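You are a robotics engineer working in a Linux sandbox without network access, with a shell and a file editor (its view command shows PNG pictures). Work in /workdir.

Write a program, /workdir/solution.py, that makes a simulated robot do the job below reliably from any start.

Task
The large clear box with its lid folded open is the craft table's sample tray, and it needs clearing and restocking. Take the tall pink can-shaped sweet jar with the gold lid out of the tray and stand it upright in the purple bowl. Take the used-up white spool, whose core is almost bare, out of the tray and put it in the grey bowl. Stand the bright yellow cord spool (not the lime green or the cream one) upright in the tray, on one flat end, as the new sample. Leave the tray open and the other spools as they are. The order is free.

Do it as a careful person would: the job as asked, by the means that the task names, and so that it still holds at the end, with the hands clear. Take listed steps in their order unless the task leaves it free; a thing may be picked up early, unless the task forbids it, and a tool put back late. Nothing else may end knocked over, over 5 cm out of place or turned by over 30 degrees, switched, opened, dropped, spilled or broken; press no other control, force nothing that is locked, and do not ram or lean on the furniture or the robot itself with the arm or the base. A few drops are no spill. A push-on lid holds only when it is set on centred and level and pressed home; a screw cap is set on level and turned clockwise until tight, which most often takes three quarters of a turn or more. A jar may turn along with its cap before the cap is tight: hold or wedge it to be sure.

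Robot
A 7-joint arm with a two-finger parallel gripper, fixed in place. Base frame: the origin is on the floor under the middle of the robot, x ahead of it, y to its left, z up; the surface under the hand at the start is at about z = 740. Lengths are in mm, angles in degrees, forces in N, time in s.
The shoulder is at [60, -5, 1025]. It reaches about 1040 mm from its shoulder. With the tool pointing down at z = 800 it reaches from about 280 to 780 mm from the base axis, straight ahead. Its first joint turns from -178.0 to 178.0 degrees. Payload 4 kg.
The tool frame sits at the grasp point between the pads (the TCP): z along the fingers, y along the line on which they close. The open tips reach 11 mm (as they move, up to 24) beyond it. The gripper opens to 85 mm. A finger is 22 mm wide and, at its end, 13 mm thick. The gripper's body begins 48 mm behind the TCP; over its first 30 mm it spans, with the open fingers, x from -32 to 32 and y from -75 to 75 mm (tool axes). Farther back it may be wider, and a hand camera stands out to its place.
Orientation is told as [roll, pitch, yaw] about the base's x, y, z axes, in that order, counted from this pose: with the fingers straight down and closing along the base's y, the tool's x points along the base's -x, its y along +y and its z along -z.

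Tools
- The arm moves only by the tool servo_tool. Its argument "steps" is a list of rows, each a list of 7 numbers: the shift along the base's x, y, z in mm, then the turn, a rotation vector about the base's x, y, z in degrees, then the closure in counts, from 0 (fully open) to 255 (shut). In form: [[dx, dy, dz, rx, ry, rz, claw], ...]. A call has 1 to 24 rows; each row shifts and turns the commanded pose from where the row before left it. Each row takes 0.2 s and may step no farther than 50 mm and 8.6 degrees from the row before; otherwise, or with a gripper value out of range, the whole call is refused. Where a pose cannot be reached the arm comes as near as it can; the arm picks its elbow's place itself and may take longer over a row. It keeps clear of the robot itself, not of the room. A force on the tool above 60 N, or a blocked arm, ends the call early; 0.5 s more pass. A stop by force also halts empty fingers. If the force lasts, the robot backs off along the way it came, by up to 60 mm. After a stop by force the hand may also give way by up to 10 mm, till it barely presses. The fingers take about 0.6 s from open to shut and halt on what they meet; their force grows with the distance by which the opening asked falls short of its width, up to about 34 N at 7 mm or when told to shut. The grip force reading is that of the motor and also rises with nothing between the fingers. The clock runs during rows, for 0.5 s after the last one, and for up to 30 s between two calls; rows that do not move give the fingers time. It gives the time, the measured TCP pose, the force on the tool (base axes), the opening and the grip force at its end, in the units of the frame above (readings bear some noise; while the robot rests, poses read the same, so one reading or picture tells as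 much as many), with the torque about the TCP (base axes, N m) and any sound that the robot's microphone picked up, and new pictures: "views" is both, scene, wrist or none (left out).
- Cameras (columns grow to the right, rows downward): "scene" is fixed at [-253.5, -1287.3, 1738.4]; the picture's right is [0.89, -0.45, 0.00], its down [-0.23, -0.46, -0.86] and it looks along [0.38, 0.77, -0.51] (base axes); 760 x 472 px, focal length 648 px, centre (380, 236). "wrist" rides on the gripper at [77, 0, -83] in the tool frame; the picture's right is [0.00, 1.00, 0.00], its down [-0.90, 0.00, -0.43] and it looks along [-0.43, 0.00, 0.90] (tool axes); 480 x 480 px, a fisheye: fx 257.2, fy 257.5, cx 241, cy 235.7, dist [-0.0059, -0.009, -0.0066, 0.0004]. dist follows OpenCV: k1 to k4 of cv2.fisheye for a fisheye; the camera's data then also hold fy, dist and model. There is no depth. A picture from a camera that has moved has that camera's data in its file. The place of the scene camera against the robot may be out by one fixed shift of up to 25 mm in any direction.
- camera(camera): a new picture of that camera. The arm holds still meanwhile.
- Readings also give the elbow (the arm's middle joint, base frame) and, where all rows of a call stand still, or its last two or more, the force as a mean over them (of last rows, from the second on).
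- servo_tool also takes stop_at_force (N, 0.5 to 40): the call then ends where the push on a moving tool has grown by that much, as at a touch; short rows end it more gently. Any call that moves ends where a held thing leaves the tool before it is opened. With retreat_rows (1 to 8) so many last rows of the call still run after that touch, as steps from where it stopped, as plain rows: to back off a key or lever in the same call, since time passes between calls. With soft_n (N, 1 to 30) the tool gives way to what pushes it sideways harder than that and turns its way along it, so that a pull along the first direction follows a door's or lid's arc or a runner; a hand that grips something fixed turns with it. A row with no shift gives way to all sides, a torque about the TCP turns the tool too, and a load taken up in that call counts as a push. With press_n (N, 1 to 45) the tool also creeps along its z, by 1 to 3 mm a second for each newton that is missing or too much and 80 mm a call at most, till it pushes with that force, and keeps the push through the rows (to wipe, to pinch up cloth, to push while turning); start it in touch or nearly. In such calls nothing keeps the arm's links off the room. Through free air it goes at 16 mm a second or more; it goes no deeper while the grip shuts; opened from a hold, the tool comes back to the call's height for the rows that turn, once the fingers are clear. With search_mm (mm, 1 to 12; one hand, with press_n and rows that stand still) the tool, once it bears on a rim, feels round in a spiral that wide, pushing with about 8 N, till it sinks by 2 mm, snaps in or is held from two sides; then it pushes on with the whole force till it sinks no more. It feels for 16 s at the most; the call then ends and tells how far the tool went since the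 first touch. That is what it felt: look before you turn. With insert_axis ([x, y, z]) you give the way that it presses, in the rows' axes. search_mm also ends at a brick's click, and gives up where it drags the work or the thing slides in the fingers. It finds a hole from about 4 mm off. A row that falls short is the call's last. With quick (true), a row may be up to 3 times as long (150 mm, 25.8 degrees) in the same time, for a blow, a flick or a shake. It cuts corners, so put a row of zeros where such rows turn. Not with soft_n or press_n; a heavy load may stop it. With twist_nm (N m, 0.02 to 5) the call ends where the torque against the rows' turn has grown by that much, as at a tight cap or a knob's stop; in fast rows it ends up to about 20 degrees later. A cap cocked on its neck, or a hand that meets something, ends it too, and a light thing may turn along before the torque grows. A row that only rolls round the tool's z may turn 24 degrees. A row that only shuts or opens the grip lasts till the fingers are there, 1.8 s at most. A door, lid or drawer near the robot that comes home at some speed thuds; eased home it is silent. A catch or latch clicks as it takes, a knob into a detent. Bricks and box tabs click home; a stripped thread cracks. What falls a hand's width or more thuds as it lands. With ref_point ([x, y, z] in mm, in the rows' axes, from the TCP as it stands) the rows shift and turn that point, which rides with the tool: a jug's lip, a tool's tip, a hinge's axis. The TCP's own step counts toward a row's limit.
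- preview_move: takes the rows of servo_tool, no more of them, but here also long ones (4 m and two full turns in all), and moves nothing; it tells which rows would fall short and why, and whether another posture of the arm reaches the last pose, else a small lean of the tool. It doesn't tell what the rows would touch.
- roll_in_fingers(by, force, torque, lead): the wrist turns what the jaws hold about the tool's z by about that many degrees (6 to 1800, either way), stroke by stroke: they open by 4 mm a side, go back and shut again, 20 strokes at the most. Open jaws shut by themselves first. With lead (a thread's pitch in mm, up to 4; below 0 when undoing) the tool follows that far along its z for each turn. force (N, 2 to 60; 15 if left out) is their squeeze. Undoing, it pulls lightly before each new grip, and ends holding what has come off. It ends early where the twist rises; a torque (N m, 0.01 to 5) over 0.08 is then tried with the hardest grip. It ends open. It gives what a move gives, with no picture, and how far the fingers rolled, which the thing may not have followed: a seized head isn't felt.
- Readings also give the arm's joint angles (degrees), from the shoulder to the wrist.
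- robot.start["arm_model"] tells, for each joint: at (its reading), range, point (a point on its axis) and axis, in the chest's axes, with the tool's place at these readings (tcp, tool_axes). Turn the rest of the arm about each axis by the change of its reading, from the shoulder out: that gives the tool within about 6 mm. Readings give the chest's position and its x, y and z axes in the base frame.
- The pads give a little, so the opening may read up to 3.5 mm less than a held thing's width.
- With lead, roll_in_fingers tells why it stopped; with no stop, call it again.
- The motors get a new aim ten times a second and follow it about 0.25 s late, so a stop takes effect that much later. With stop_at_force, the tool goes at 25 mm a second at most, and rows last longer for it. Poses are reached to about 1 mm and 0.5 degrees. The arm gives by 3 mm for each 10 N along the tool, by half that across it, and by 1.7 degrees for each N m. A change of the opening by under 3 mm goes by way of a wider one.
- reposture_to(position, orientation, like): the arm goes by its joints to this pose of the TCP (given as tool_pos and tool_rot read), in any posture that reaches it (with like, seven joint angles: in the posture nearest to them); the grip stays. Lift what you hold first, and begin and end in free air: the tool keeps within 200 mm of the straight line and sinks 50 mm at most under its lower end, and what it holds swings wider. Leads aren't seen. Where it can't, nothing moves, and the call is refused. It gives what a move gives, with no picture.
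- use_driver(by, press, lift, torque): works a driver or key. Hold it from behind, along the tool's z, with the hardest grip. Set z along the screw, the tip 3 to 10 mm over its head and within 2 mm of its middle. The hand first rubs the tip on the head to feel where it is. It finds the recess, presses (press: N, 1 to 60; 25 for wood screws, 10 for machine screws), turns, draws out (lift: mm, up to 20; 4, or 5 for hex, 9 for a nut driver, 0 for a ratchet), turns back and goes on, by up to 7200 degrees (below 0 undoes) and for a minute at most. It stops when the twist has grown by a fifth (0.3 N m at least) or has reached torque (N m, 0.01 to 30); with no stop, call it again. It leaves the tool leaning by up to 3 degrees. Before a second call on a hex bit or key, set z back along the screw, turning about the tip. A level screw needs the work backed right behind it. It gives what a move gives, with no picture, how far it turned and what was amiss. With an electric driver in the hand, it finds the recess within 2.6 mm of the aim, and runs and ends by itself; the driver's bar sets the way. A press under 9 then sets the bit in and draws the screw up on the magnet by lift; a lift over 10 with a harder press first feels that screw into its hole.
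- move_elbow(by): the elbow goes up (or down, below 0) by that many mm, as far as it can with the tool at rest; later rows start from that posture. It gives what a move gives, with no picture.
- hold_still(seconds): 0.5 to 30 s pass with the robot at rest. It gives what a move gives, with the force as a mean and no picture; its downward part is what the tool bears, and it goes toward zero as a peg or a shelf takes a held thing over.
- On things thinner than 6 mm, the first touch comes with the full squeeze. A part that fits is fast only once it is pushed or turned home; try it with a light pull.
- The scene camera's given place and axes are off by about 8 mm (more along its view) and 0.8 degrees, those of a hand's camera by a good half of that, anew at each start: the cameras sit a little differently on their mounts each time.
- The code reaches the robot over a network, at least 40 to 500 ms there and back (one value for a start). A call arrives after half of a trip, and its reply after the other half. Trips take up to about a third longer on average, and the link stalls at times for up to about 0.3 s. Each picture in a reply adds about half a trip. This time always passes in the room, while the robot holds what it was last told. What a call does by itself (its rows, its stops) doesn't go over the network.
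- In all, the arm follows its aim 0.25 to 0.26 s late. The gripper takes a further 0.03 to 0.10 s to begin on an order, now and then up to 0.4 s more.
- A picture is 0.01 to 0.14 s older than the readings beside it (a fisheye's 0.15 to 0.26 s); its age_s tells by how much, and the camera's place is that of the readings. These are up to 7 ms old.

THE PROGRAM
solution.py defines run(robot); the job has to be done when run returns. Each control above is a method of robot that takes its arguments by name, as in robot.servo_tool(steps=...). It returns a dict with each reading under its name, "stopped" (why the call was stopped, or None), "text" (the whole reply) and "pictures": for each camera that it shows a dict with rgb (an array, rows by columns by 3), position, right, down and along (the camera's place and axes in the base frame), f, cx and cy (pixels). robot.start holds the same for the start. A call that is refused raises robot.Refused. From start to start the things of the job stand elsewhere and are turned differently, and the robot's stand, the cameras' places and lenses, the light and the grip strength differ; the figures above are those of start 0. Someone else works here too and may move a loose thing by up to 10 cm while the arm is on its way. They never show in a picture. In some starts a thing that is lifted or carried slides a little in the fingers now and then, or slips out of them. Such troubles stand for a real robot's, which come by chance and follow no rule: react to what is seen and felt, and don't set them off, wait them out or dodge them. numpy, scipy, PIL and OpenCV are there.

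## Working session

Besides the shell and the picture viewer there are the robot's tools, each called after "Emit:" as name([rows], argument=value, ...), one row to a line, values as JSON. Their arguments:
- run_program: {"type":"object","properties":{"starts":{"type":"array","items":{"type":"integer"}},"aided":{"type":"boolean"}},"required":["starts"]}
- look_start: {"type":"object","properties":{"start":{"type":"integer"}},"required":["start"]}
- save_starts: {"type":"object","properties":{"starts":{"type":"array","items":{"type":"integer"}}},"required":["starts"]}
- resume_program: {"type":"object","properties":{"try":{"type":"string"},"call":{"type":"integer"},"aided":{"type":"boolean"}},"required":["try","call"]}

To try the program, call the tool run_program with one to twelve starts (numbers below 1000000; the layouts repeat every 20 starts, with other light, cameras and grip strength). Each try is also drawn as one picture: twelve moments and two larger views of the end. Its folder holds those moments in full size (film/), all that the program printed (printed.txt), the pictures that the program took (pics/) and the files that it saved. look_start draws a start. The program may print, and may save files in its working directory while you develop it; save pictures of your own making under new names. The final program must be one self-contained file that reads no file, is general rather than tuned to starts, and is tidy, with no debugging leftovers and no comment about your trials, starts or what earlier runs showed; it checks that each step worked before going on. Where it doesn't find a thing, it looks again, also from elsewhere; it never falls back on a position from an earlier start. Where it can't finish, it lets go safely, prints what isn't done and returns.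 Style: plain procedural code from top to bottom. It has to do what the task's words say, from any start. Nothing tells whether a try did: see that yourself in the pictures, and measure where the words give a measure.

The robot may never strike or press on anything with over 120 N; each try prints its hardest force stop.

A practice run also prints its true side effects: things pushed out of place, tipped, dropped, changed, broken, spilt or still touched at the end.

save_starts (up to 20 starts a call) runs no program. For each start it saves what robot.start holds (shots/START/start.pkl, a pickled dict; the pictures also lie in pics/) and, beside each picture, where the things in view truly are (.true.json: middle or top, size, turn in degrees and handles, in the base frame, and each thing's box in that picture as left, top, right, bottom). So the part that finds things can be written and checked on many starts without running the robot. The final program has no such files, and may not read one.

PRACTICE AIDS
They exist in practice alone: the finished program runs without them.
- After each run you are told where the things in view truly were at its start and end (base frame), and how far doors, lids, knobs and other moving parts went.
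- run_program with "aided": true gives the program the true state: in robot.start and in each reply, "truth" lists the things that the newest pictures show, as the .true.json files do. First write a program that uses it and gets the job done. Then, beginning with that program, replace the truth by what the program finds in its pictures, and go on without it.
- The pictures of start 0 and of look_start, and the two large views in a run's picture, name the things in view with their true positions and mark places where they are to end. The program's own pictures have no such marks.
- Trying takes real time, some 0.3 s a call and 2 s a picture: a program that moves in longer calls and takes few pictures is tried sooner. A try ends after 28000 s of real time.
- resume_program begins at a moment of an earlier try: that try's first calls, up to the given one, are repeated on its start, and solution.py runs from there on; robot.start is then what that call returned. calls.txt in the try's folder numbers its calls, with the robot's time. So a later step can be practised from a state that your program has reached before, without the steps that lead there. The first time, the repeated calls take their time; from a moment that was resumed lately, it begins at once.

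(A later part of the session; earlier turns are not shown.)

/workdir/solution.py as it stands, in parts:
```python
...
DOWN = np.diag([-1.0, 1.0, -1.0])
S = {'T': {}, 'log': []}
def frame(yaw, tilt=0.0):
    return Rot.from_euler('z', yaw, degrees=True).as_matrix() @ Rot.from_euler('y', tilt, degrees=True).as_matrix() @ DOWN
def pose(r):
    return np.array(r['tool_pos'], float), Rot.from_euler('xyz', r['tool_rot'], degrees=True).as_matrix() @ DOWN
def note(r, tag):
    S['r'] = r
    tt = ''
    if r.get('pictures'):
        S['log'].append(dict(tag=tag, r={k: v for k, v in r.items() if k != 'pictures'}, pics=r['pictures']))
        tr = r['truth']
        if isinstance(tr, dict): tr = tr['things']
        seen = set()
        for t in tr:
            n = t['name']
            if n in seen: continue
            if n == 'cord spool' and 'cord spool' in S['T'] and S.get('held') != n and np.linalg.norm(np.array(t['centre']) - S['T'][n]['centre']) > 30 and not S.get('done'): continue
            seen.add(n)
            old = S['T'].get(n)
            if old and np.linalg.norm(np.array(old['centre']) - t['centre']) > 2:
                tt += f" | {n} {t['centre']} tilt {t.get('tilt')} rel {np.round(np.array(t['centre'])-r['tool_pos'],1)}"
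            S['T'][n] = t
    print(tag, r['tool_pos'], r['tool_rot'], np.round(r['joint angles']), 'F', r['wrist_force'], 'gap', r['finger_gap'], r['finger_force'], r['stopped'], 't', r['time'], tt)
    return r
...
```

Emit:
run_program(starts=[0], aided=true)

```text
start 0: the program ran to its end; ended at 95 s after 39 calls; force stops 0; side effects: none; picture: runs/003_start0/film.png
truly, at the start (base frame, mm): sealed fruit drop jar middle [320.0, 93.0, 807.0], turned -90.0 degrees; kit bowl middle [387.0, 242.0, 765.0], turned -16.0 degrees; used-up cord spool middle [320.0, 17.0, 765.0], turned -90.0 degrees; slop bowl middle [400.0, -343.0, 770.0], turned 71.0 degrees; cord spool middle [882.0, 165.0, 808.0], turned -90.0 degrees; card box middle [320.0, 60.0, 758.0], turned -90.0 degrees; second jig outer clip lever middle [595.0, -10.0, 829.0], turned to -2.0 degrees (shut -2.0, open 24.0); workshop card middle [600.0, -260.0, 740.0], turned -85.0 degrees; letter clip middle [612.0, -5.0, 839.0], turned 15.0 degrees; workshop card middle [585.0, -400.0, 740.0], turned -97.0 degrees; rubber stamp middle [730.0, -270.0, 775.0], turned -84.0 degrees; card box lid middle [431.0, 60.0, 783.0], turned to 170.0 degrees (shut 0.0, open 170.0); pencil middle [690.0, -410.0, 744.0], turned -82.0 degrees; bracelet jig middle [696.0, 19.0, 784.0], turned 15.0 degrees; second jig sliding post middle [727.0, 27.0, 784.0], slid to 0.0 (shut 0.0, open 140.0); spare clip lever middle [591.0, -527.0, 752.0], turned to -35.0 degrees (shut -35.0, open 24.0)
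truly, at the end (base frame, mm): sealed fruit drop jar middle [387.0, 243.0, 809.0], turned -90.0 degrees; kit bowl middle [387.0, 242.0, 765.0], turned -15.0 degrees; used-up cord spool middle [400.0, -343.0, 767.0], turned -95.0 degrees; slop bowl middle [400.0, -343.0, 770.0], turned 71.0 degrees; cord spool middle [320.0, 61.0, 765.0], turned 11.0 degrees; card box middle [320.0, 60.0, 758.0], turned -90.0 degrees; card box lid middle [432.0, 60.0, 783.0], turned to 170.0 degrees (shut 0.0, open 170.0); second jig outer clip lever middle [595.0, -10.0, 829.0], turned to -2.0 degrees (shut -2.0, open 24.0); letter clip middle [612.0, -5.0, 839.0], turned 15.0 degrees; bracelet jig middle [696.0, 19.0, 784.0], turned 15.0 degrees
truly, parts that move: second jig outer clip lever turns from -2 (shut) to 24 (open) degrees: -2 at the start, -2 to -2 on the way, -2 at the end; card box lid turns from 0 (shut) to 170 (open) degrees: 170 at the start, 170 to 170 on the way, 170 at the end; second jig sliding post slides from 0 (shut) to 140 (open) mm: 0 at the start, 0 to 0 on the way, 0 at the end; spare clip lever turns from -35 (shut) to 24 (open) degrees: -35 at the start, -35 to -35 on the way, -35 at the end; second jig inner clip lever turns from -2 (shut) to 24 (open) degrees: -2 at the start, -2 to -2 on the way, -2 at the end; second jig wing nut turns from 0 (shut) to 180 (open) degrees: 0 at the start, 0 to 0 on the way, 0 at the end; first jig outer clip lever turns from -2 (shut) to 24 (open) degrees: -2 at the start, -2 to -2 on the way, -2 at the end; first jig sliding post slides from 0 (shut) to 140 (open) mm: 0 at the start, 0 to 0 on the way, 0 at the end
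 F [0.8, 0.9, 0.1] gap 66.5 0.1 None t 64.0 
y_far [712.4, 166.0, 949.0] [0.0, 35.1, 174.9] [ 19.  35.  -2.  87.  33.  30. -51.] F [-0.1, 0.2, -0.1] gap 66.5 0.0 None t 67.9  | letter clip [798.0, 45.0, 839.0] tilt 1 rel [  85.6 -121.  -110. ]
y_look [831.8, 164.2, 890.4] [-0.1, 35.0, 174.9] [ 13.  54.  -7.  62.  32.  36. -43.] F [-0.1, -0.1, -0.4] gap 66.5 0.0 None t 69.8 
y_pre [855.6, 167.4, 856.2] [-0.1, 35.0, 174.8] [ 14.  59.  -7.  56.  32.  35. -42.] F [-0.3, 0.1, 0.7] gap 66.5 0.1 None t 71.3 
y_down [880.2, 165.2, 819.9] [-0.1, 35.1, 174.8] [ 13.  65.  -7.  49.  31.  36. -40.] F [0.0, 0.6, 0.5] gap 66.5 0.0 None t 73.0 
y_grip [879.7, 165.2, 819.7] [-0.1, 35.1, 174.8] [ 13.  65.  -7.  49.  31.  36. -40.] F [0.6, -0.4, -0.5] gap 49.2 33.8 None t 75.3 
y_lift [871.7, 164.4, 868.7] [-0.1, 35.0, 175.4] [ 12.  61.  -9.  50.  30.  39. -38.] F [0.0, 0.9, -0.9] gap 48.6 32.2 None t 77.7  | cord spool [873.0, 164.0, 857.0] tilt 0 rel [  1.3  -0.4 -11.7]
y_mid [649.6, 119.4, 929.8] [0.4, 35.0, -160.1] [-11.  31. -27. 104.  31.  15. -17.] F [-0.6, -0.1, -0.4] gap 48.6 32.5 None t 80.4  | cord spool [651.0, 120.0, 919.0] tilt 0 rel [  1.4   0.6 -10.8] | letter clip [612.0, -5.0, 839.0] tilt 1 rel [ -37.6 -124.4  -90.8]
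y_mid2 [450.3, 60.1, 930.0] [-0.1, 34.9, -90.0] [-62.  61. -88. 107.  33.  59.  59.] F [-0.6, 0.7, -1.0] gap 48.6 32.0 None t 83.2 
y_over [319.0, 60.8, 870.0] [-0.1, 34.9, -90.0] [-74.  60. -86. 133.  39.  43.  55.] F [0.3, 0.3, -0.2] gap 48.6 31.7 None t 85.6  | cord spool [319.0, 61.0, 858.0] tilt 0 rel [  0.    0.2 -12. ] | workshop card [600.0, -260.0, 740.0] tilt 0 rel [ 281.  -320.8 -130. ]
y_low [320.6, 59.3, 789.8] [-0.1, 34.9, -90.0] [-68.  66. -69. 136.  55.  31.  52.] F [0.0, -0.1, -0.5] gap 48.6 31.9 None t 87.5 
y_touch [320.3, 61.0, 777.6] [-0.1, 34.9, -90.0] [-67.  67. -66. 136.  58.  29.  50.] F [-0.2, 0.4, 0.7] gap 48.6 31.8 stopped in row 7: the force on the tool changed by as much as was asked; the commanded pose now lies on the row's line, as far along as the tool got t 89.7  | cord spool [320.0, 61.0, 765.0] tilt 0 rel [ -0.3   0.  -12.6]
y_open [320.4, 60.9, 777.6] [-0.1, 34.9, -90.0] [-67.  67. -66. 136.  58.  29.  51.] F [-0.1, 0.2, -0.1] gap 63.8 0.1 None t 91.8 
y_up [320.6, 39.8, 837.1] [0.3, 35.2, -89.9] [-76.  64. -80. 133.  44.  41.  58.] F [-0.5, 0.4, 0.7] gap 63.8 0.1 None t 93.3 
end [320.2, 61.1, 1000.5] [0.2, 34.9, -89.9] [ -82.   53. -107.  121.   21.   62.   57.] F [1.1, 0.8, 0.9] gap 85.2 0.0 None t 95.1
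```

```bash
cd /workdir; head -24 runs/003_start0/printed.txt | cut -c1-330; ls runs/003_start0
```

```text
start [496.9, -219.8, 1023.4] [0.0, 0.0, 0.0] [  -5.   28.   36.   78.  -16.   79. -139.] F [-0.6, -0.2, 0.0] gap 85.1 0.1 None t 0.0 
repo [479.9, 0.2, 1079.8] [-0.2, 9.9, 180.0] [-2.  8. -1. 93.  0. 70.  0.] F [-0.3, -0.1, 0.6] gap 85.1 0.0 None t 7.9 
v1 [480.0, 0.1, 1079.7] [-0.2, 9.9, 179.9] [-2.  8. -1. 93.  0. 70.  0.] F [-0.2, 0.4, 0.2] gap 85.1 0.1 None t 9.1 
v2 [480.0, -120.2, 1029.9] [0.3, 0.2, 100.1] [ -5.  19.  15.  87.  -4.  75. -59.] F [-0.3, 0.8, -0.2] gap 85.1 0.1 None t 12.5 
v3 [560.2, 100.8, 1021.1] [0.0, 35.1, 179.7] [ 16.  10.  -2. 112.  24.  26. -36.] F [-0.4, 0.1, 0.4] gap 85.1 0.0 None t 15.8 
v4 [480.4, 260.2, 1028.9] [-0.2, -0.1, -89.8] [ 12.  30. -33.  74.  16.  80.  46.] F [0.0, -0.1, 0.2] gap 85.1 0.1 None t 19.4  | letter clip [655.0, 430.0, 839.0] tilt 1 rel [ 174.6  169.8 -189.9] | bracelet jig [728.0, 381.0, 784.0] tilt 0 rel [ 247.6  120.8 -244.9]
jar_look [319.0, 92.6, 949.8] [0.0, -0.2, 179.9] [  5.   4. -16. 123.   1.  54. -21.] F [-0.6, 0.8, -0.6] gap 85.1 0.0 None t 22.9  | letter clip [612.0, -5.0, 839.0] tilt 1 rel [ 293.   -97.6 -110.8] | bracelet jig [696.0, 19.0, 784.0] tilt 0 rel [ 377.   -73.6 -165.8]
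jar_pre [319.8, 93.3, 900.0] [-0.1, 0.2, 180.0] [  6.   9. -16. 128.   4.  42. -24.] F [-0.1, 0.1, 0.2] gap 85.1 0.1 None t 24.5 
jar_down [320.5, 92.2, 842.3] [0.4, -0.1, 180.0] [  9.  18. -13. 133.   9.  30. -29.] F [-0.3, -0.2, 1.0] gap 85.1 0.0 None t 26.1 
jar_grip [320.4, 92.5, 842.3] [0.4, 0.0, 179.9] [  9.  18. -13. 133.   9.  30. -29.] F [-0.4, -0.5, -1.0] gap 69.1 33.4 None t 27.9 
jar_lift [320.2, 92.6, 917.4] [0.0, 0.1, 180.0] [  5.   7. -16. 126.   3.  47. -23.] F [0.3, -0.5, -4.3] gap 69.1 33.3 None t 30.2  | sealed fruit drop jar [319.0, 93.0, 882.0] tilt 0 rel [ -1.2   0.4 -35.4]
jar_over [386.5, 242.2, 916.2] [-0.2, 0.1, -179.7] [ 21.  23. -20. 105.  10.  53. -46.] F [-0.1, 0.7, -3.0] gap 69.1 33.7 None t 33.0  | sealed fruit drop jar [386.0, 242.0, 881.0] tilt 1 rel [ -0.5  -0.2 -35.2] | letter clip [655.0, 430.0, 839.0] tilt 1 rel [268.5 187.8 -77.2] | bracelet jig [728.0, 381.0, 784.0] tilt 0 rel [ 3
jar_low [386.6, 241.9, 861.5] [-0.1, 0.0, 179.9] [ 23.  28. -18. 109.  12.  44. -48.] F [0.0, 0.2, -4.0] gap 69.1 33.6 None t 34.5 
jar_touch [387.5, 242.4, 844.7] [0.0, -0.1, 179.8] [ 24.  30. -17. 110.  13.  42. -49.] F [0.1, -0.7, -2.8] gap 69.1 33.7 stopped in row 8: the force on the tool changed by as much as was asked; the commanded pose now lies on the row's line, as far along as the tool got t 37.0  | sealed fruit drop jar [387.0, 243.0, 809.0] tilt 
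jar_open [387.0, 241.6, 844.5] [0.0, -0.1, 179.8] [ 24.  30. -17. 110.  13.  41. -49.] F [0.2, -0.5, -0.3] gap 85.1 0.1 None t 38.9 
jar_up [386.3, 242.3, 950.5] [-0.1, 0.0, 179.8] [ 22.  20. -20. 102.   8.  59. -44.] F [-0.5, 0.3, -0.1] gap 85.1 0.0 None t 40.7 
used_look [320.4, 17.1, 951.4] [0.1, -0.3, 90.4] [  6.   1.   2. 125.  -0.  54. -92.] F [-0.8, 0.5, 0.1] gap 66.3 0.0 None t 44.2  | letter clip [612.0, -5.0, 839.0] tilt 1 rel [ 291.6  -22.1 -112.4] | bracelet jig [696.0, 19.0, 784.0] tilt 0 rel [ 375.6    1.9 -167.4]
used_pre [320.9, 16.4, 839.7] [0.1, 0.0, 90.1] [  5.  16.   2. 136.  -1.  27. -92.] F [-0.4, -0.6, 1.1] gap 66.3 0.1 None t 46.0 
used_down [320.4, 17.4, 781.4] [0.0, 0.1, 90.1] [  5.  27.   2. 140.  -3.  12. -90.] F [0.9, -0.4, -0.8] gap 66.3 0.0 None t 47.6 
used_grip [320.2, 17.3, 781.6] [0.0, 0.0, 90.1] [  5.  27.   2. 140.  -3.  12. -90.] F [0.1, 0.1, -0.1] gap 48.8 33.5 None t 49.5 
used_lift [320.2, 17.7, 859.9] [-0.1, 0.0, 89.7] [  7.  13.   4. 135.  -2.  32. -92.] F [0.0, -0.1, -0.5] gap 48.3 33.0 None t 51.8  | used-up cord spool [320.0, 17.0, 845.0] tilt 1 rel [ -0.2  -0.7 -14.9]
used_over [399.1, -342.7, 859.4] [0.2, 0.3, 89.7] [-41.  35.   7.  95.  -5.  50. -41.] F [-0.1, 0.1, -0.1] gap 48.3 32.9 None t 56.0  | used-up cord spool [399.0, -343.0, 844.0] tilt 1 rel [ -0.1  -0.3 -15.4] | workshop card [585.0, -400.0, 740.0] tilt 0 rel [ 185.9  -57.3 -119.4] | letter clip [597.0, -539.0, 762.0] tilt 18 rel
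used_low [399.9, -342.9, 800.2] [0.1, -0.3, 90.2] [-42.  41.   6.  98.  -6.  42. -39.] F [0.2, -0.3, 1.2] gap 48.3 32.6 None t 57.5 
used_touch [400.5, -342.7, 782.1] [-0.1, 0.0, 90.2] [-41.  42.   6.  98.  -7.  39. -39.] F [0.1, 0.1, 1.2] gap 48.3 32.4 stopped in row 9: the force on the tool changed by as much as was asked; the commanded pose now lies on the row's line, as far along as the tool got t 60.0  | used-up cord spool [400.0, -343.0, 767.0] tilt 1 r
calls.txt
film
film.png
log.pkl
pics
printed.txt
solution.py
```

View /workdir/runs/003_start0/film.png

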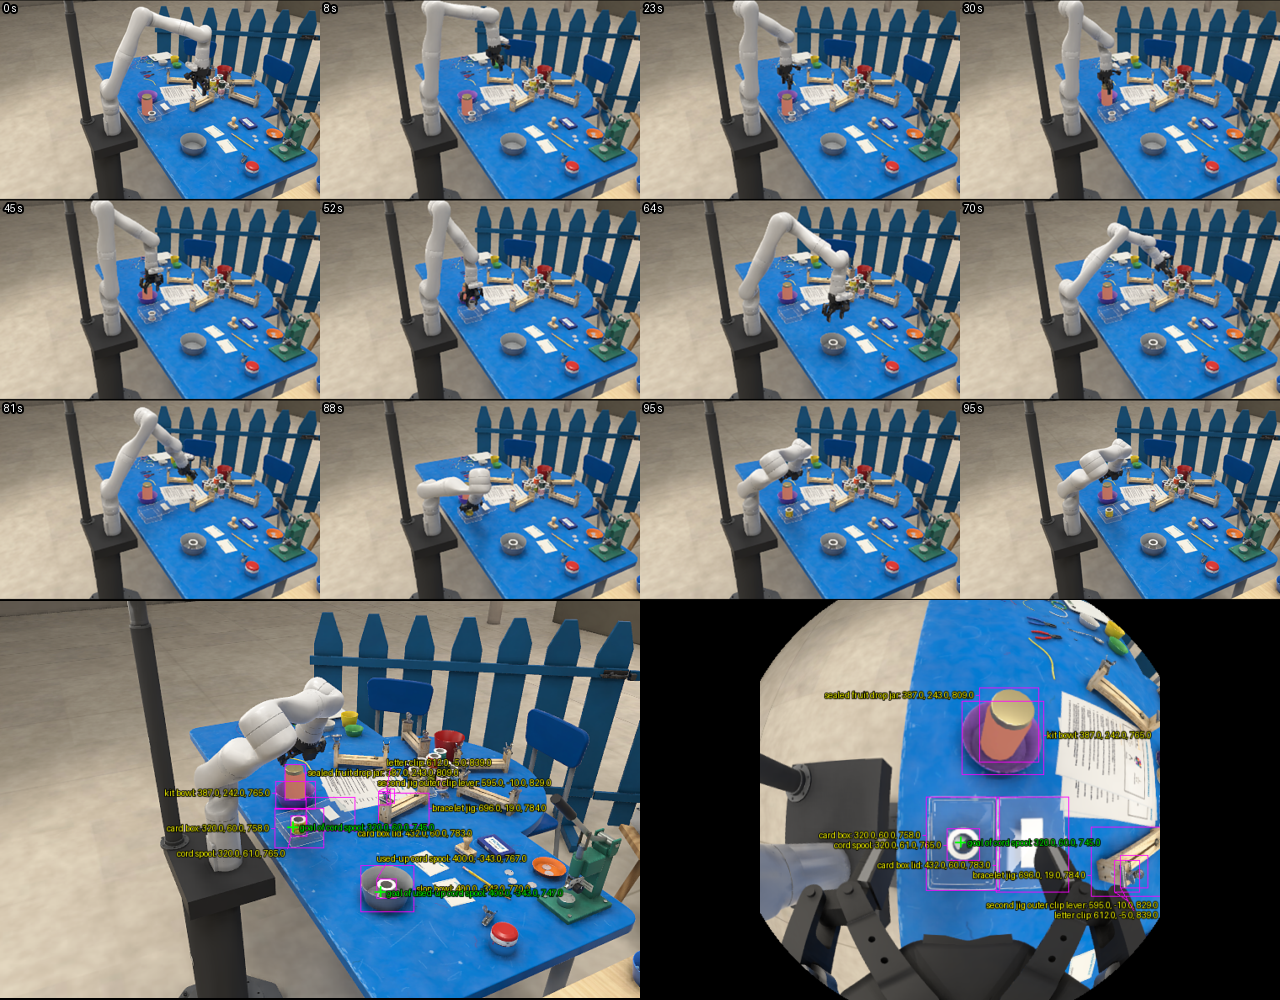

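```bash
cd /workdir; python3 - <<'E'
s=open('solution.py').read()
s=s.replace("S = {'T': {}, 'log': []}","S = {'T': {}, 'log': []}\ndef print(*a):\n    open('trace.txt','a').write(' '.join(map(str,a))+'\\n')")
s=s.replace("if old and np.linalg","if old and any(k in n for k in ('jar','spool','bowl','card box')) and np.linalg")
s=s.replace("r['finger_force'], r['stopped'],","r['finger_force'], str(r['stopped'])[:30], r.get('sound',''),")
open('solution.py','w').write(s)
E
cp solution.py aided1.py
```

```text
(no output)
```

Emit:
run_program(starts=[1,2,3,4,5,6,7,8,9,10], aided=true)

```text
start 1: the program ran to its end; ended at 99 s after 39 calls; force stops 0; side effects: none; picture: runs/004_start1/film.png
truly, at the start (base frame, mm): sealed fruit drop jar middle [320.0, 43.0, 807.0], turned -90.0 degrees; kit bowl middle [375.0, 335.0, 765.0], turned 80.0 degrees; used-up cord spool middle [320.0, -33.0, 765.0], turned -90.0 degrees; slop bowl middle [455.0, -350.0, 770.0], turned 96.0 degrees; cord spool middle [882.0, 115.0, 808.0], turned -90.0 degrees; card box middle [320.0, 10.0, 758.0], turned -90.0 degrees; workshop card middle [600.0, -310.0, 740.0], turned -85.0 degrees; second jig outer clip lever middle [595.0, -60.0, 829.0], turned to -2.0 degrees (shut -2.0, open 24.0); letter clip middle [612.0, -55.0, 839.0], turned 15.0 degrees; workshop card middle [585.0, -450.0, 740.0], turned -97.0 degrees; rubber stamp middle [730.0, -320.0, 775.0], turned -84.0 degrees; card box lid middle [431.0, 10.0, 783.0], turned to 170.0 degrees (shut 0.0, open 170.0); pencil middle [690.0, -460.0, 744.0], turned -82.0 degrees; spare clip lever middle [591.0, -578.0, 752.0], turned to -35.0 degrees (shut -35.0, open 24.0); bracelet jig middle [696.0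, -32.0, 784.0], turned 15.0 degrees; letter clip middle [597.0, -589.0, 762.0], turned -65.0 degrees
truly, at the end (base frame, mm): sealed fruit drop jar middle [375.0, 335.0, 809.0], turned -90.0 degrees; kit bowl middle [375.0, 335.0, 765.0], turned 80.0 degrees; used-up cord spool middle [455.0, -351.0, 767.0], turned -89.0 degrees; slop bowl middle [455.0, -350.0, 770.0], turned 96.0 degrees; cord spool middle [320.0, 13.0, 765.0], turned 5.0 degrees; card box middle [320.0, 10.0, 758.0], turned -90.0 degrees; card box lid middle [432.0, 10.0, 783.0], turned to 170.0 degrees (shut 0.0, open 170.0); second jig outer clip lever middle [595.0, -60.0, 829.0], turned to -2.0 degrees (shut -2.0, open 24.0); letter clip middle [612.0, -55.0, 839.0], turned 15.0 degrees; bracelet jig middle [696.0, -32.0, 784.0], turned 15.0 degrees
truly, parts that move: second jig outer clip lever turns from -2 (shut) to 24 (open) degrees: -2 at the start, -2 to -2 on the way, -2 at the end; card box lid turns from 0 (shut) to 170 (open) degrees: 170 at the start, 170 to 170 on the way, 170 at the end; spare clip lever turns from -35 (shut) to 24 (open) degrees: -35 at the start, -35 to -35 on the way, -35 at the end; second jig sliding post slides from 0 (shut) to 140 (open) mm: 0 at the start, 0 to 0 on the way, 0 at the end; second jig inner clip lever turns from -2 (shut) to 24 (open) degrees: -2 at the start, -2 to -2 on the way, -2 at the end; second jig wing nut turns from 0 (shut) to 180 (open) degrees: 0 at the start, 0 to 0 on the way, 0 at the end; first jig outer clip lever turns from -2 (shut) to 24 (open) degrees: -2 at the start, -2 to -2 on the way, -2 at the end; first jig sliding post slides from 0 (shut) to 140 (open) mm: 0 at the start, 0 to 0 on the way, 0 at the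 end

start 2: the program ran to its end; ended at 87 s after 39 calls; force stops 0; side effects: none; picture: runs/004_start2/film.png
truly, at the start (base frame, mm): sealed fruit drop jar middle [320.0, 93.0, 807.0], turned -90.0 degrees; kit bowl middle [393.0, 454.0, 765.0], turned -16.0 degrees; used-up cord spool middle [320.0, 17.0, 765.0], turned -90.0 degrees; slop bowl middle [271.0, -229.0, 770.0], turned -87.0 degrees; cord spool middle [882.0, 165.0, 808.0], turned -90.0 degrees; card box middle [320.0, 60.0, 758.0], turned -90.0 degrees; card box lid middle [432.0, 60.0, 783.0], turned to 170.0 degrees (shut 0.0, open 170.0)
truly, at the end (base frame, mm): sealed fruit drop jar middle [393.0, 452.0, 809.0], turned -82.0 degrees; kit bowl middle [393.0, 454.0, 765.0], turned -16.0 degrees; used-up cord spool middle [270.0, -230.0, 767.0], turned -90.0 degrees; slop bowl middle [271.0, -229.0, 770.0], turned -87.0 degrees; cord spool middle [320.0, 60.0, 765.0], turned 12.0 degrees; card box middle [320.0, 60.0, 758.0], turned -90.0 degrees; card box lid middle [432.0, 60.0, 783.0], turned to 170.0 degrees (shut 0.0, open 170.0); second jig outer clip lever middle [595.0, -10.0, 829.0], turned to -2.0 degrees (shut -2.0, open 24.0); letter clip middle [612.0, -5.0, 839.0], turned 15.0 degrees; bracelet jig middle [696.0, 18.0, 784.0], turned 15.0 degrees
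truly, parts that move: card box lid turns from 0 (shut) to 170 (open) degrees: 170 at the start, 170 to 170 on the way, 170 at the end; second jig outer clip lever turns from -2 (shut) to 24 (open) degrees: -2 at the start, -2 to -2 on the way, -2 at the end; second jig sliding post slides from 0 (shut) to 140 (open) mm: 0 at the start, 0 to 0 on the way, 0 at the end; second jig inner clip lever turns from -2 (shut) to 24 (open) degrees: -2 at the start, -2 to -2 on the way, -2 at the end; second jig wing nut turns from 0 (shut) to 180 (open) degrees: 0 at the start, 0 to 0 on the way, 0 at the end; first jig outer clip lever turns from -2 (shut) to 24 (open) degrees: -2 at the start, -2 to -2 on the way, -2 at the end; first jig sliding post slides from 0 (shut) to 140 (open) mm: 0 at the start, 0 to 0 on the way, 0 at the end; red pliers arm turns from 0 (shut) to 10 (open) degrees: -0 at the start, -0 to -0 on the way, -0 at the end

start 3: the program ran to its end; ended at 88 s after 39 calls; force stops 1, the hardest at 69 N; side effects: spool yellow was dropped, not set down; picture: runs/004_start3/film.png
truly, at the start (base frame, mm): sealed fruit drop jar middle [320.0, 93.0, 807.0], turned -90.0 degrees; kit bowl middle [395.0, 560.0, 765.0], turned -107.0 degrees; used-up cord spool middle [320.0, 17.0, 765.0], turned -90.0 degrees; slop bowl middle [331.0, -315.0, 770.0], turned 100.0 degrees; cord spool middle [882.0, 165.0, 808.0], turned -90.0 degrees; card box middle [320.0, 60.0, 758.0], turned -90.0 degrees; second jig outer clip lever middle [595.0, -10.0, 829.0], turned to -2.0 degrees (shut -2.0, open 24.0); letter clip middle [612.0, -5.0, 839.0], turned 15.0 degrees; card box lid middle [432.0, 60.0, 783.0], turned to 170.0 degrees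 (shut 0.0, open 170.0); workshop card middle [600.0, -260.0, 740.0], turned -85.0 degrees; bracelet jig middle [696.0, 18.0, 784.0], turned 15.0 degrees; second jig sliding post middle [727.0, 27.0, 784.0], slid to 0.0 (shut 0.0, open 140.0); rubber stamp middle [730.0, -270.0, 775.0], turned -84.0 degrees
truly, at the end (base frame, mm): sealed fruit drop jar middle [287.0, 137.0, 807.0], turned -103.0 degrees; kit bowl middle [340.0, 642.0, 765.0], turned -112.0 degrees; used-up cord spool middle [331.0, -316.0, 767.0], turned -101.0 degrees; slop bowl middle [331.0, -315.0, 770.0], turned 100.0 degrees; cord spool middle [322.0, 86.0, 765.0], turned 7.0 degrees; card box middle [301.0, 97.0, 758.0], turned -95.0 degrees; card box lid middle [413.0, 87.0, 783.0], turned to 170.0 degrees (shut 0.0, open 170.0); second jig outer clip lever middle [595.0, -10.0, 829.0], turned to -2.0 degrees (shut -2.0, open 24.0); letter clip middle [612.0, -5.0, 839.0], turned 15.0 degrees; bracelet jig middle [696.0, 18.0, 784.0], turned 15.0 degrees
truly, parts that move: second jig outer clip lever turns from -2 (shut) to 24 (open) degrees: -2 at the start, -2 to -2 on the way, -2 at the end; card box lid turns from 0 (shut) to 170 (open) degrees: 170 at the start, 170 to 170 on the way, 170 at the end; second jig sliding post slides from 0 (shut) to 140 (open) mm: 0 at the start, 0 to 0 on the way, 0 at the end; second jig inner clip lever turns from -2 (shut) to 24 (open) degrees: -2 at the start, -2 to -2 on the way, -2 at the end; second jig wing nut turns from 0 (shut) to 180 (open) degrees: 0 at the start, 0 to 0 on the way, 0 at the end; first jig outer clip lever turns from -2 (shut) to 24 (open) degrees: -2 at the start, -2 to -2 on the way, -2 at the end; first jig sliding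 post slides from 0 (shut) to 140 (open) mm: 0 at the start, 0 to 0 on the way, 0 at the end; red pliers arm turns from 0 (shut) to 10 (open) degrees: -0 at the start, -0 to -0 on the way, -0 at the end

start 4: the program ran to its end; ended at 85 s after 39 calls; force stops 0; side effects: none; picture: runs/004_start4/film.png
truly, at the start (base frame, mm): sealed fruit drop jar middle [320.0, 93.0, 807.0], turned -90.0 degrees; kit bowl middle [357.0, 293.0, 765.0], turned 173.0 degrees; used-up cord spool middle [320.0, 17.0, 765.0], turned -90.0 degrees; slop bowl middle [378.0, -194.0, 770.0], turned 45.0 degrees; cord spool middle [882.0, 165.0, 808.0], turned -90.0 degrees; card box middle [320.0, 60.0, 758.0], turned -90.0 degrees; second jig outer clip lever middle [595.0, -10.0, 829.0], turned to -2.0 degrees (shut -2.0, open 24.0); letter clip middle [612.0, -5.0, 839.0], turned 15.0 degrees; card box lid middle [432.0, 60.0, 783.0], turned to 170.0 degrees (shut 0.0, open 170.0); workshop card middle [600.0, -260.0, 740.0], turned -85.0 degrees; bracelet jig middle [696.0, 18.0, 784.0], turned 15.0 degrees; second jig sliding post middle [727.0, 27.0, 784.0], slid to 0.0 (shut 0.0, open 140.0); rubber stamp middle [730.0, -270.0, 775.0], turned -84.0 degrees; second jig inner clip lever middle [781.0, 41.0, 829.0], turned to -2.0 degrees (shut -2.0, open 24.0); letter clip middle [798.0, 45.0, 839.0], turned 15.0 degrees; workshop card middle [585.0, -400.0, 740.0], turned -97.0 degrees
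truly, at the end (base frame, mm): sealed fruit drop jar middle [357.0, 292.0, 809.0], turned -90.0 degrees; kit bowl middle [357.0, 293.0, 765.0], turned 173.0 degrees; used-up cord spool middle [375.0, -189.0, 767.0], turned -91.0 degrees; slop bowl middle [378.0, -194.0, 770.0], turned 45.0 degrees; cord spool middle [309.0, 65.0, 765.0], turned 12.0 degrees; card box middle [310.0, 65.0, 758.0], turned -91.0 degrees; card box lid middle [422.0, 64.0, 783.0], turned to 170.0 degrees (shut 0.0, open 170.0); second jig outer clip lever middle [595.0, -10.0, 829.0], turned to -2.0 degrees (shut -2.0, open 24.0); letter clip middle [612.0, -5.0, 839.0], turned 15.0 degrees; bracelet jig middle [696.0, 18.0, 784.0], turned 15.0 degrees
truly, parts that move: second jig outer clip lever turns from -2 (shut) to 24 (open) degrees: -2 at the start, -2 to -2 on the way, -2 at the end; card box lid turns from 0 (shut) to 170 (open) degrees: 170 at the start, 170 to 170 on the way, 170 at the end; second jig sliding post slides from 0 (shut) to 140 (open) mm: 0 at the start, 0 to 0 on the way, 0 at the end; second jig inner clip lever turns from -2 (shut) to 24 (open) degrees: -2 at the start, -2 to -2 on the way, -2 at the end; second jig wing nut turns from 0 (shut) to 180 (open) degrees: 0 at the start, 0 to 0 on the way, 0 at the end; first jig outer clip lever turns from -2 (shut) to 24 (open) degrees: -2 at the start, -2 to -2 on the way, -2 at the end; first jig sliding post slides from 0 (shut) to 140 (open) mm: 0 at the start, 0 to 0 on the way, 0 at the end; red pliers arm turns from 0 (shut) to 10 (open) degrees: -0 at the start, -0 to -0 on the way, -0 at the end

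start 5: the program ran to its end; ended at 93 s after 39 calls; force stops 0; side effects: spool teal tipped; slop bowl was pushed out of place; spool teal was pushed out of place; picture: runs/004_start5/film.png
truly, at the start (base frame, mm): sealed fruit drop jar middle [320.0, 93.0, 807.0], turned -90.0 degrees; kit bowl middle [389.0, 385.0, 765.0], turned -163.0 degrees; used-up cord spool middle [320.0, 17.0, 765.0], turned -90.0 degrees; slop bowl middle [397.0, -132.0, 770.0], turned -100.0 degrees; cord spool middle [882.0, 165.0, 808.0], turned -90.0 degrees; card box middle [320.0, 60.0, 758.0], turned -90.0 degrees; second jig outer clip lever middle [595.0, -10.0, 829.0], turned to -2.0 degrees (shut -2.0, open 24.0); letter clip middle [612.0, -5.0, 839.0], turned 15.0 degrees; workshop card middle [600.0, -260.0, 740.0], turned -85.0 degrees; card box lid middle [432.0, 60.0, 783.0], turned to 170.0 degrees (shut 0.0, open 170.0); bracelet jig middle [696.0, 18.0, 784.0], turned 15.0 degrees; workshop card middle [585.0, -400.0, 740.0], turned -97.0 degrees; rubber stamp middle [730.0, -270.0, 775.0], turned -84.0 degrees; second jig sliding post middle [727.0, 27.0, 784.0], slid to 0.0 (shut 0.0, open 140.0); second jig inner clip lever middle [781.0, 41.0, 829.0], turned to -2.0 degrees (shut -2.0, open 24.0); pencil middle [690.0, -410.0, 744.0], turned -82.0 degrees
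truly, at the end (base frame, mm): sealed fruit drop jar middle [385.0, 385.0, 809.0], turned -90.0 degrees; kit bowl middle [389.0, 385.0, 765.0], turned -163.0 degrees; used-up cord spool middle [311.0, 107.0, 765.0], turned -80.0 degrees; slop bowl middle [872.0, 168.0, 816.0], turned -16.0 degrees; cord spool middle [966.0, 155.0, 808.0], turned -82.0 degrees; card box middle [318.0, 60.0, 758.0], turned -90.0 degrees; card box lid middle [430.0, 60.0, 783.0], turned to 170.0 degrees (shut 0.0, open 170.0); second jig outer clip lever middle [595.0, -10.0, 829.0], turned to -2.0 degrees (shut -2.0, open 24.0); letter clip middle [612.0, -5.0, 839.0], turned 15.0 degrees; bracelet jig middle [696.0, 18.0, 784.0], turned 15.0 degrees
truly, parts that move: second jig outer clip lever turns from -2 (shut) to 24 (open) degrees: -2 at the start, -2 to -2 on the way, -2 at the end; card box lid turns from 0 (shut) to 170 (open) degrees: 170 at the start, 170 to 170 on the way, 170 at the end; second jig sliding post slides from 0 (shut) to 140 (open) mm: 0 at the start, 0 to 0 on the way, 0 at the end; second jig inner clip lever turns from -2 (shut) to 24 (open) degrees: -2 at the start, -2 to -2 on the way, -2 at the end; second jig wing nut turns from 0 (shut) to 180 (open) degrees: 0 at the start, 0 to 0 on the way, 0 at the end; first jig outer clip lever turns from -2 (shut) to 24 (open) degrees: -2 at the start, -2 to -2 on the way, -2 at the end; first jig sliding post slides from 0 (shut) to 140 (open) mm: 0 at the start, 0 to 0 on the way, 0 at the end; red pliers arm turns from 0 (shut) to 10 (open) degrees: -0 at the start, -0 to -0 on the way, -0 at the end

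start 6: the program ran to its end; ended at 93 s after 39 calls; force stops 0; side effects: none; picture: runs/004_start6/film.png
truly, at the start (base frame, mm): sealed fruit drop jar middle [320.0, 43.0, 807.0], turned -90.0 degrees; kit bowl middle [271.0, 233.0, 765.0], turned 102.0 degrees; used-up cord spool middle [320.0, -33.0, 765.0], turned -90.0 degrees; slop bowl middle [299.0, -223.0, 770.0], turned -16.0 degrees; cord spool middle [882.0, 115.0, 808.0], turned -90.0 degrees; card box middle [320.0, 10.0, 758.0], turned -90.0 degrees; workshop card middle [600.0, -310.0, 740.0], turned -85.0 degrees; workshop card middle [585.0, -450.0, 740.0], turned -97.0 degrees; second jig outer clip lever middle [595.0, -60.0, 829.0], turned to -2.0 degrees (shut -2.0, open 24.0); card box lid middle [431.0, 10.0, 783.0], turned to 170.0 degrees (shut 0.0, open 170.0); letter clip middle [612.0, -55.0, 839.0], turned 15.0 degrees
truly, at the end (base frame, mm): sealed fruit drop jar middle [272.0, 233.0, 809.0], turned -90.0 degrees; kit bowl middle [271.0, 233.0, 765.0], turned 102.0 degrees; used-up cord spool middle [299.0, -223.0, 767.0], turned -89.0 degrees; slop bowl middle [299.0, -223.0, 770.0], turned -16.0 degrees; cord spool middle [322.0, 3.0, 765.0], turned 11.0 degrees; card box middle [320.0, 10.0, 758.0], turned -90.0 degrees; card box lid middle [432.0, 10.0, 783.0], turned to 170.0 degrees (shut 0.0, open 170.0); second jig outer clip lever middle [595.0, -60.0, 829.0], turned to -2.0 degrees (shut -2.0, open 24.0); letter clip middle [612.0, -55.0, 839.0], turned 15.0 degrees; bracelet jig middle [696.0, -32.0, 784.0], turned 15.0 degrees
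truly, parts that move: second jig outer clip lever turns from -2 (shut) to 24 (open) degrees: -2 at the start, -2 to -2 on the way, -2 at the end; card box lid turns from 0 (shut) to 170 (open) degrees: 170 at the start, 170 to 170 on the way, 170 at the end; second jig sliding post slides from 0 (shut) to 140 (open) mm: 0 at the start, 0 to 0 on the way, 0 at the end; second jig inner clip lever turns from -2 (shut) to 24 (open) degrees: -2 at the start, -2 to -2 on the way, -2 at the end; second jig wing nut turns from 0 (shut) to 180 (open) degrees: 0 at the start, 0 to 0 on the way, 0 at the end; first jig outer clip lever turns from -2 (shut) to 24 (open) degrees: -2 at the start, -2 to -2 on the way, -2 at the end; first jig sliding post slides from 0 (shut) to 140 (open) mm: 0 at the start, 0 to 0 on the way, 0 at the end; first jig inner clip lever turns from -2 (shut) to 24 (open) degrees: -2 at the start, -2 to -2 on the way, -2 at the end

start 7: the program ran to its end; ended at 108 s after 39 calls; force stops 0; side effects: spool teal tipped; spool teal was pushed out of place; slop bowl was pushed out of place; picture: runs/004_start7/film.png
truly, at the start (base frame, mm): sealed fruit drop jar middle [320.0, 93.0, 807.0], turned -90.0 degrees; kit bowl middle [389.0, 486.0, 765.0], turned 129.0 degrees; used-up cord spool middle [320.0, 17.0, 765.0], turned -90.0 degrees; slop bowl middle [414.0, -269.0, 770.0], turned 77.0 degrees; cord spool middle [882.0, 165.0, 808.0], turned -90.0 degrees; card box middle [320.0, 60.0, 758.0], turned -90.0 degrees; second jig outer clip lever middle [595.0, -10.0, 829.0], turned to -2.0 degrees (shut -2.0, open 24.0); letter clip middle [612.0, -5.0, 839.0], turned 15.0 degrees; card box lid middle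 [432.0, 60.0, 783.0], turned to 170.0 degrees (shut 0.0, open 170.0); bracelet jig middle [696.0, 18.0, 784.0], turned 15.0 degrees; second jig inner clip lever middle [781.0, 41.0, 829.0], turned to -2.0 degrees (shut -2.0, open 24.0); complex bracelet instruction sheet middle [670.0, 198.0, 740.0]; simple bracelet instruction sheet middle [670.0, 201.0, 740.0]; second jig sliding post middle [727.0, 27.0, 784.0], slid to 0.0 (shut 0.0, open 140.0); letter clip middle [798.0, 45.0, 839.0], turned 15.0 degrees; braid bracelet instruction sheet middle [673.0, 254.0, 741.0]
truly, at the end (base frame, mm): sealed fruit drop jar middle [390.0, 485.0, 809.0], turned -90.0 degrees; kit bowl middle [389.0, 486.0, 765.0], turned 129.0 degrees; used-up cord spool middle [319.0, 109.0, 765.0], turned -92.0 degrees; slop bowl middle [879.0, 164.0, 816.0], turned 163.0 degrees; cord spool middle [970.0, 154.0, 808.0], turned -84.0 degrees; card box middle [320.0, 60.0, 758.0], turned -90.0 degrees; card box lid middle [432.0, 60.0, 783.0], turned to 170.0 degrees (shut 0.0, open 170.0); second jig outer clip lever middle [595.0, -10.0, 829.0], turned to -2.0 degrees (shut -2.0, open 24.0); letter clip middle [612.0, -5.0, 839.0], turned 15.0 degrees; bracelet jig middle [696.0, 18.0, 784.0], turned 15.0 degrees
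truly, parts that move: second jig outer clip lever turns from -2 (shut) to 24 (open) degrees: -2 at the start, -2 to -2 on the way, -2 at the end; card box lid turns from 0 (shut) to 170 (open) degrees: 170 at the start, 170 to 170 on the way, 170 at the end; second jig inner clip lever turns from -2 (shut) to 24 (open) degrees: -2 at the start, -2 to -2 on the way, -2 at the end; second jig sliding post slides from 0 (shut) to 140 (open) mm: 0 at the start, 0 to 0 on the way, 0 at the end; second jig wing nut turns from 0 (shut) to 180 (open) degrees: 0 at the start, 0 to 0 on the way, 0 at the end; first jig outer clip lever turns from -2 (shut) to 24 (open) degrees: -2 at the start, -2 to -2 on the way, -2 at the end; first jig sliding post slides from 0 (shut) to 140 (open) mm: 0 at the start, 0 to 0 on the way, 0 at the end; red pliers arm turns from 0 (shut) to 10 (open) degrees: -0 at the start, -0 to -0 on the way, -0 at the end

start 8: the program ran to its end; ended at 88 s after 39 calls; force stops 0; side effects: none; picture: runs/004_start8/film.png
truly, at the start (base frame, mm): sealed fruit drop jar middle [320.0, 93.0, 807.0], turned -90.0 degrees; kit bowl middle [324.0, 434.0, 765.0], turned 22.0 degrees; used-up cord spool middle [320.0, 17.0, 765.0], turned -90.0 degrees; slop bowl middle [439.0, -234.0, 770.0], turned -35.0 degrees; cord spool middle [882.0, 165.0, 808.0], turned -90.0 degrees; card box middle [320.0, 60.0, 758.0], turned -90.0 degrees; card box lid middle [432.0, 60.0, 783.0], turned to 170.0 degrees (shut 0.0, open 170.0); first jig outer clip lever middle [641.0, 440.0, 829.0], turned to -2.0 degrees (shut -2.0, open 24.0); letter clip middle [656.0, 430.0, 839.0], turned -34.0 degrees
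truly, at the end (base frame, mm): sealed fruit drop jar middle [324.0, 434.0, 809.0], turned -90.0 degrees; kit bowl middle [324.0, 434.0, 765.0], turned 22.0 degrees; used-up cord spool middle [440.0, -236.0, 767.0], turned -90.0 degrees; slop bowl middle [439.0, -234.0, 770.0], turned -35.0 degrees; cord spool middle [320.0, 59.0, 765.0], turned 11.0 degrees; card box middle [320.0, 60.0, 758.0], turned -90.0 degrees; card box lid middle [432.0, 60.0, 783.0], turned to 170.0 degrees (shut 0.0, open 170.0); second jig outer clip lever middle [595.0, -10.0, 829.0], turned to -2.0 degrees (shut -2.0, open 24.0); letter clip middle [612.0, -5.0, 839.0], turned 15.0 degrees; bracelet jig middle [696.0, 18.0, 784.0], turned 15.0 degrees
truly, parts that move: card box lid turns from 0 (shut) to 170 (open) degrees: 170 at the start, 170 to 170 on the way, 170 at the end; first jig outer clip lever turns from -2 (shut) to 24 (open) degrees: -2 at the start, -2 to -2 on the way, -2 at the end; second jig outer clip lever turns from -2 (shut) to 24 (open) degrees: -2 at the start, -2 to -2 on the way, -2 at the end; second jig sliding post slides from 0 (shut) to 140 (open) mm: 0 at the start, 0 to 0 on the way, 0 at the end; second jig inner clip lever turns from -2 (shut) to 24 (open) degrees: -2 at the start, -2 to -2 on the way, -2 at the end; second jig wing nut turns from 0 (shut) to 180 (open) degrees: 0 at the start, 0 to 0 on the way, 0 at the end; first jig sliding post slides from 0 (shut) to 140 (open) mm: 0 at the start, 0 to 0 on the way, 0 at the end; red pliers arm turns from 0 (shut) to 10 (open) degrees: -0 at the start, -0 to -0 on the way, -0 at the end

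start 9: the program ran to its end; ended at 103 s after 39 calls; force stops 0; side effects: none; picture: runs/004_start9/film.png
truly, at the start (base frame, mm): sealed fruit drop jar middle [320.0, 93.0, 807.0], turned -90.0 degrees; kit bowl middle [264.0, 307.0, 765.0], turned 18.0 degrees; used-up cord spool middle [320.0, 17.0, 765.0], turned -90.0 degrees; slop bowl middle [259.0, -287.0, 770.0], turned -102.0 degrees; cord spool middle [882.0, 165.0, 808.0], turned -90.0 degrees; card box middle [320.0, 60.0, 758.0], turned -90.0 degrees; second jig outer clip lever middle [595.0, -10.0, 829.0], turned to -2.0 degrees (shut -2.0, open 24.0); workshop card middle [600.0, -260.0, 740.0], turned -85.0 degrees; letter clip middle [612.0, -5.0, 839.0], turned 15.0 degrees; workshop card middle [585.0, -400.0, 740.0], turned -97.0 degrees; rubber stamp middle [730.0, -270.0, 775.0], turned -84.0 degrees; card box lid middle [432.0, 60.0, 783.0], turned to 170.0 degrees (shut 0.0, open 170.0); pencil middle [690.0, -410.0, 744.0], turned -82.0 degrees; bracelet jig middle [696.0, 18.0, 784.0], turned 15.0 degrees; second jig sliding post middle [727.0, 27.0, 784.0], slid to 0.0 (shut 0.0, open 140.0); spare clip lever middle [591.0, -528.0, 752.0], turned to -35.0 degrees (shut -35.0, open 24.0)
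truly, at the end (base frame, mm): sealed fruit drop jar middle [264.0, 308.0, 809.0], turned -90.0 degrees; kit bowl middle [264.0, 307.0, 765.0], turned 18.0 degrees; used-up cord spool middle [259.0, -287.0, 767.0], turned -90.0 degrees; slop bowl middle [259.0, -287.0, 770.0], turned -102.0 degrees; cord spool middle [320.0, 60.0, 765.0], turned 5.0 degrees; card box middle [320.0, 60.0, 758.0], turned -90.0 degrees; card box lid middle [432.0, 60.0, 783.0], turned to 170.0 degrees (shut 0.0, open 170.0); second jig outer clip lever middle [595.0, -10.0, 829.0], turned to -2.0 degrees (shut -2.0, open 24.0); letter clip middle [612.0, -5.0, 839.0], turned 15.0 degrees; bracelet jig middle [696.0, 18.0, 784.0], turned 15.0 degrees
truly, parts that move: second jig outer clip lever turns from -2 (shut) to 24 (open) degrees: -2 at the start, -2 to -2 on the way, -2 at the end; card box lid turns from 0 (shut) to 170 (open) degrees: 170 at the start, 170 to 170 on the way, 170 at the end; second jig sliding post slides from 0 (shut) to 140 (open) mm: 0 at the start, 0 to 0 on the way, 0 at the end; spare clip lever turns from -35 (shut) to 24 (open) degrees: -35 at the start, -35 to -35 on the way, -35 at the end; second jig inner clip lever turns from -2 (shut) to 24 (open) degrees: -2 at the start, -2 to -2 on the way, -2 at the end; second jig wing nut turns from 0 (shut) to 180 (open) degrees: 0 at the start, 0 to 0 on the way, 0 at the end; first jig outer clip lever turns from -2 (shut) to 24 (open) degrees: -2 at the start, -2 to -2 on the way, -2 at the end; first jig sliding post slides from 0 (shut) to 140 (open) mm: 0 at the start, 0 to 0 on the way, 0 at the end

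start 10: the program ran to its end; ended at 83 s after 39 calls; force stops 0; side effects: sweet jar tipped; kit bowl was pushed out of place; sweet jar was dropped, not set down; picture: runs/004_start10/film.png
truly, at the start (base frame, mm): sealed fruit drop jar middle [320.0, 143.0, 807.0], turned -90.0 degrees; kit bowl middle [387.0, 332.0, 765.0], turned 177.0 degrees; used-up cord spool middle [320.0, 67.0, 765.0], turned -90.0 degrees; slop bowl middle [441.0, -161.0, 770.0], turned 45.0 degrees; cord spool middle [882.0, 215.0, 808.0], turned -90.0 degrees; card box middle [320.0, 110.0, 758.0], turned -90.0 degrees; card box lid middle [432.0, 110.0, 783.0], turned to 170.0 degrees (shut 0.0, open 170.0); second jig outer clip lever middle [595.0, 40.0, 829.0], turned to -2.0 degrees (shut -2.0, open 24.0); letter clip middle [612.0, 45.0, 839.0], turned 15.0 degrees; complex bracelet instruction sheet middle [670.0, 248.0, 740.0]; simple bracelet instruction sheet middle [670.0, 251.0, 740.0]; first jig outer clip lever middle [641.0, 490.0, 829.0], turned to -2.0 degrees (shut -2.0, open 24.0); letter clip middle [656.0, 480.0, 839.0], turned -34.0 degrees; braid bracelet instruction sheet middle [673.0, 304.0, 741.0]; bracelet jig middle [697.0, 68.0, 784.0], turned 15.0 degrees
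truly, at the end (base frame, mm): sealed fruit drop jar middle [288.0, 279.0, 775.0], turned -168.0 degrees; kit bowl middle [495.0, 446.0, 765.0], turned 159.0 degrees; used-up cord spool middle [441.0, -161.0, 767.0], turned -91.0 degrees; slop bowl middle [441.0, -161.0, 770.0], turned 45.0 degrees; cord spool middle [321.0, 108.0, 765.0], turned 5.0 degrees; card box middle [321.0, 106.0, 758.0], turned -89.0 degrees; card box lid middle [433.0, 107.0, 783.0], turned to 170.0 degrees (shut 0.0, open 170.0); second jig outer clip lever middle [595.0, 40.0, 829.0], turned to -2.0 degrees (shut -2.0, open 24.0); letter clip middle [612.0, 45.0, 839.0], turned 15.0 degrees; bracelet jig middle [697.0, 68.0, 784.0], turned 15.0 degrees
truly, parts that move: card box lid turns from 0 (shut) to 170 (open) degrees: 170 at the start, 170 to 170 on the way, 170 at the end; second jig outer clip lever turns from -2 (shut) to 24 (open) degrees: -2 at the start, -2 to -2 on the way, -2 at the end; first jig outer clip lever turns from -2 (shut) to 24 (open) degrees: -2 at the start, -2 to -2 on the way, -2 at the end; second jig sliding post slides from 0 (shut) to 140 (open) mm: 0 at the start, 0 to 0 on the way, 0 at the end; second jig inner clip lever turns from -2 (shut) to 24 (open) degrees: -2 at the start, -2 to -2 on the way, -2 at the end; second jig wing nut turns from 0 (shut) to 180 (open) degrees: 0 at the start, 0 to 0 on the way, 0 at the end; red pliers arm turns from 0 (shut) to 10 (open) degrees: -0 at the start, -0 to -0 on the way, -0 at the end; first jig sliding post slides from 0 (shut) to 140 (open) mm: 0 at the start, 0 to 0 on the way, 0 at the end
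```

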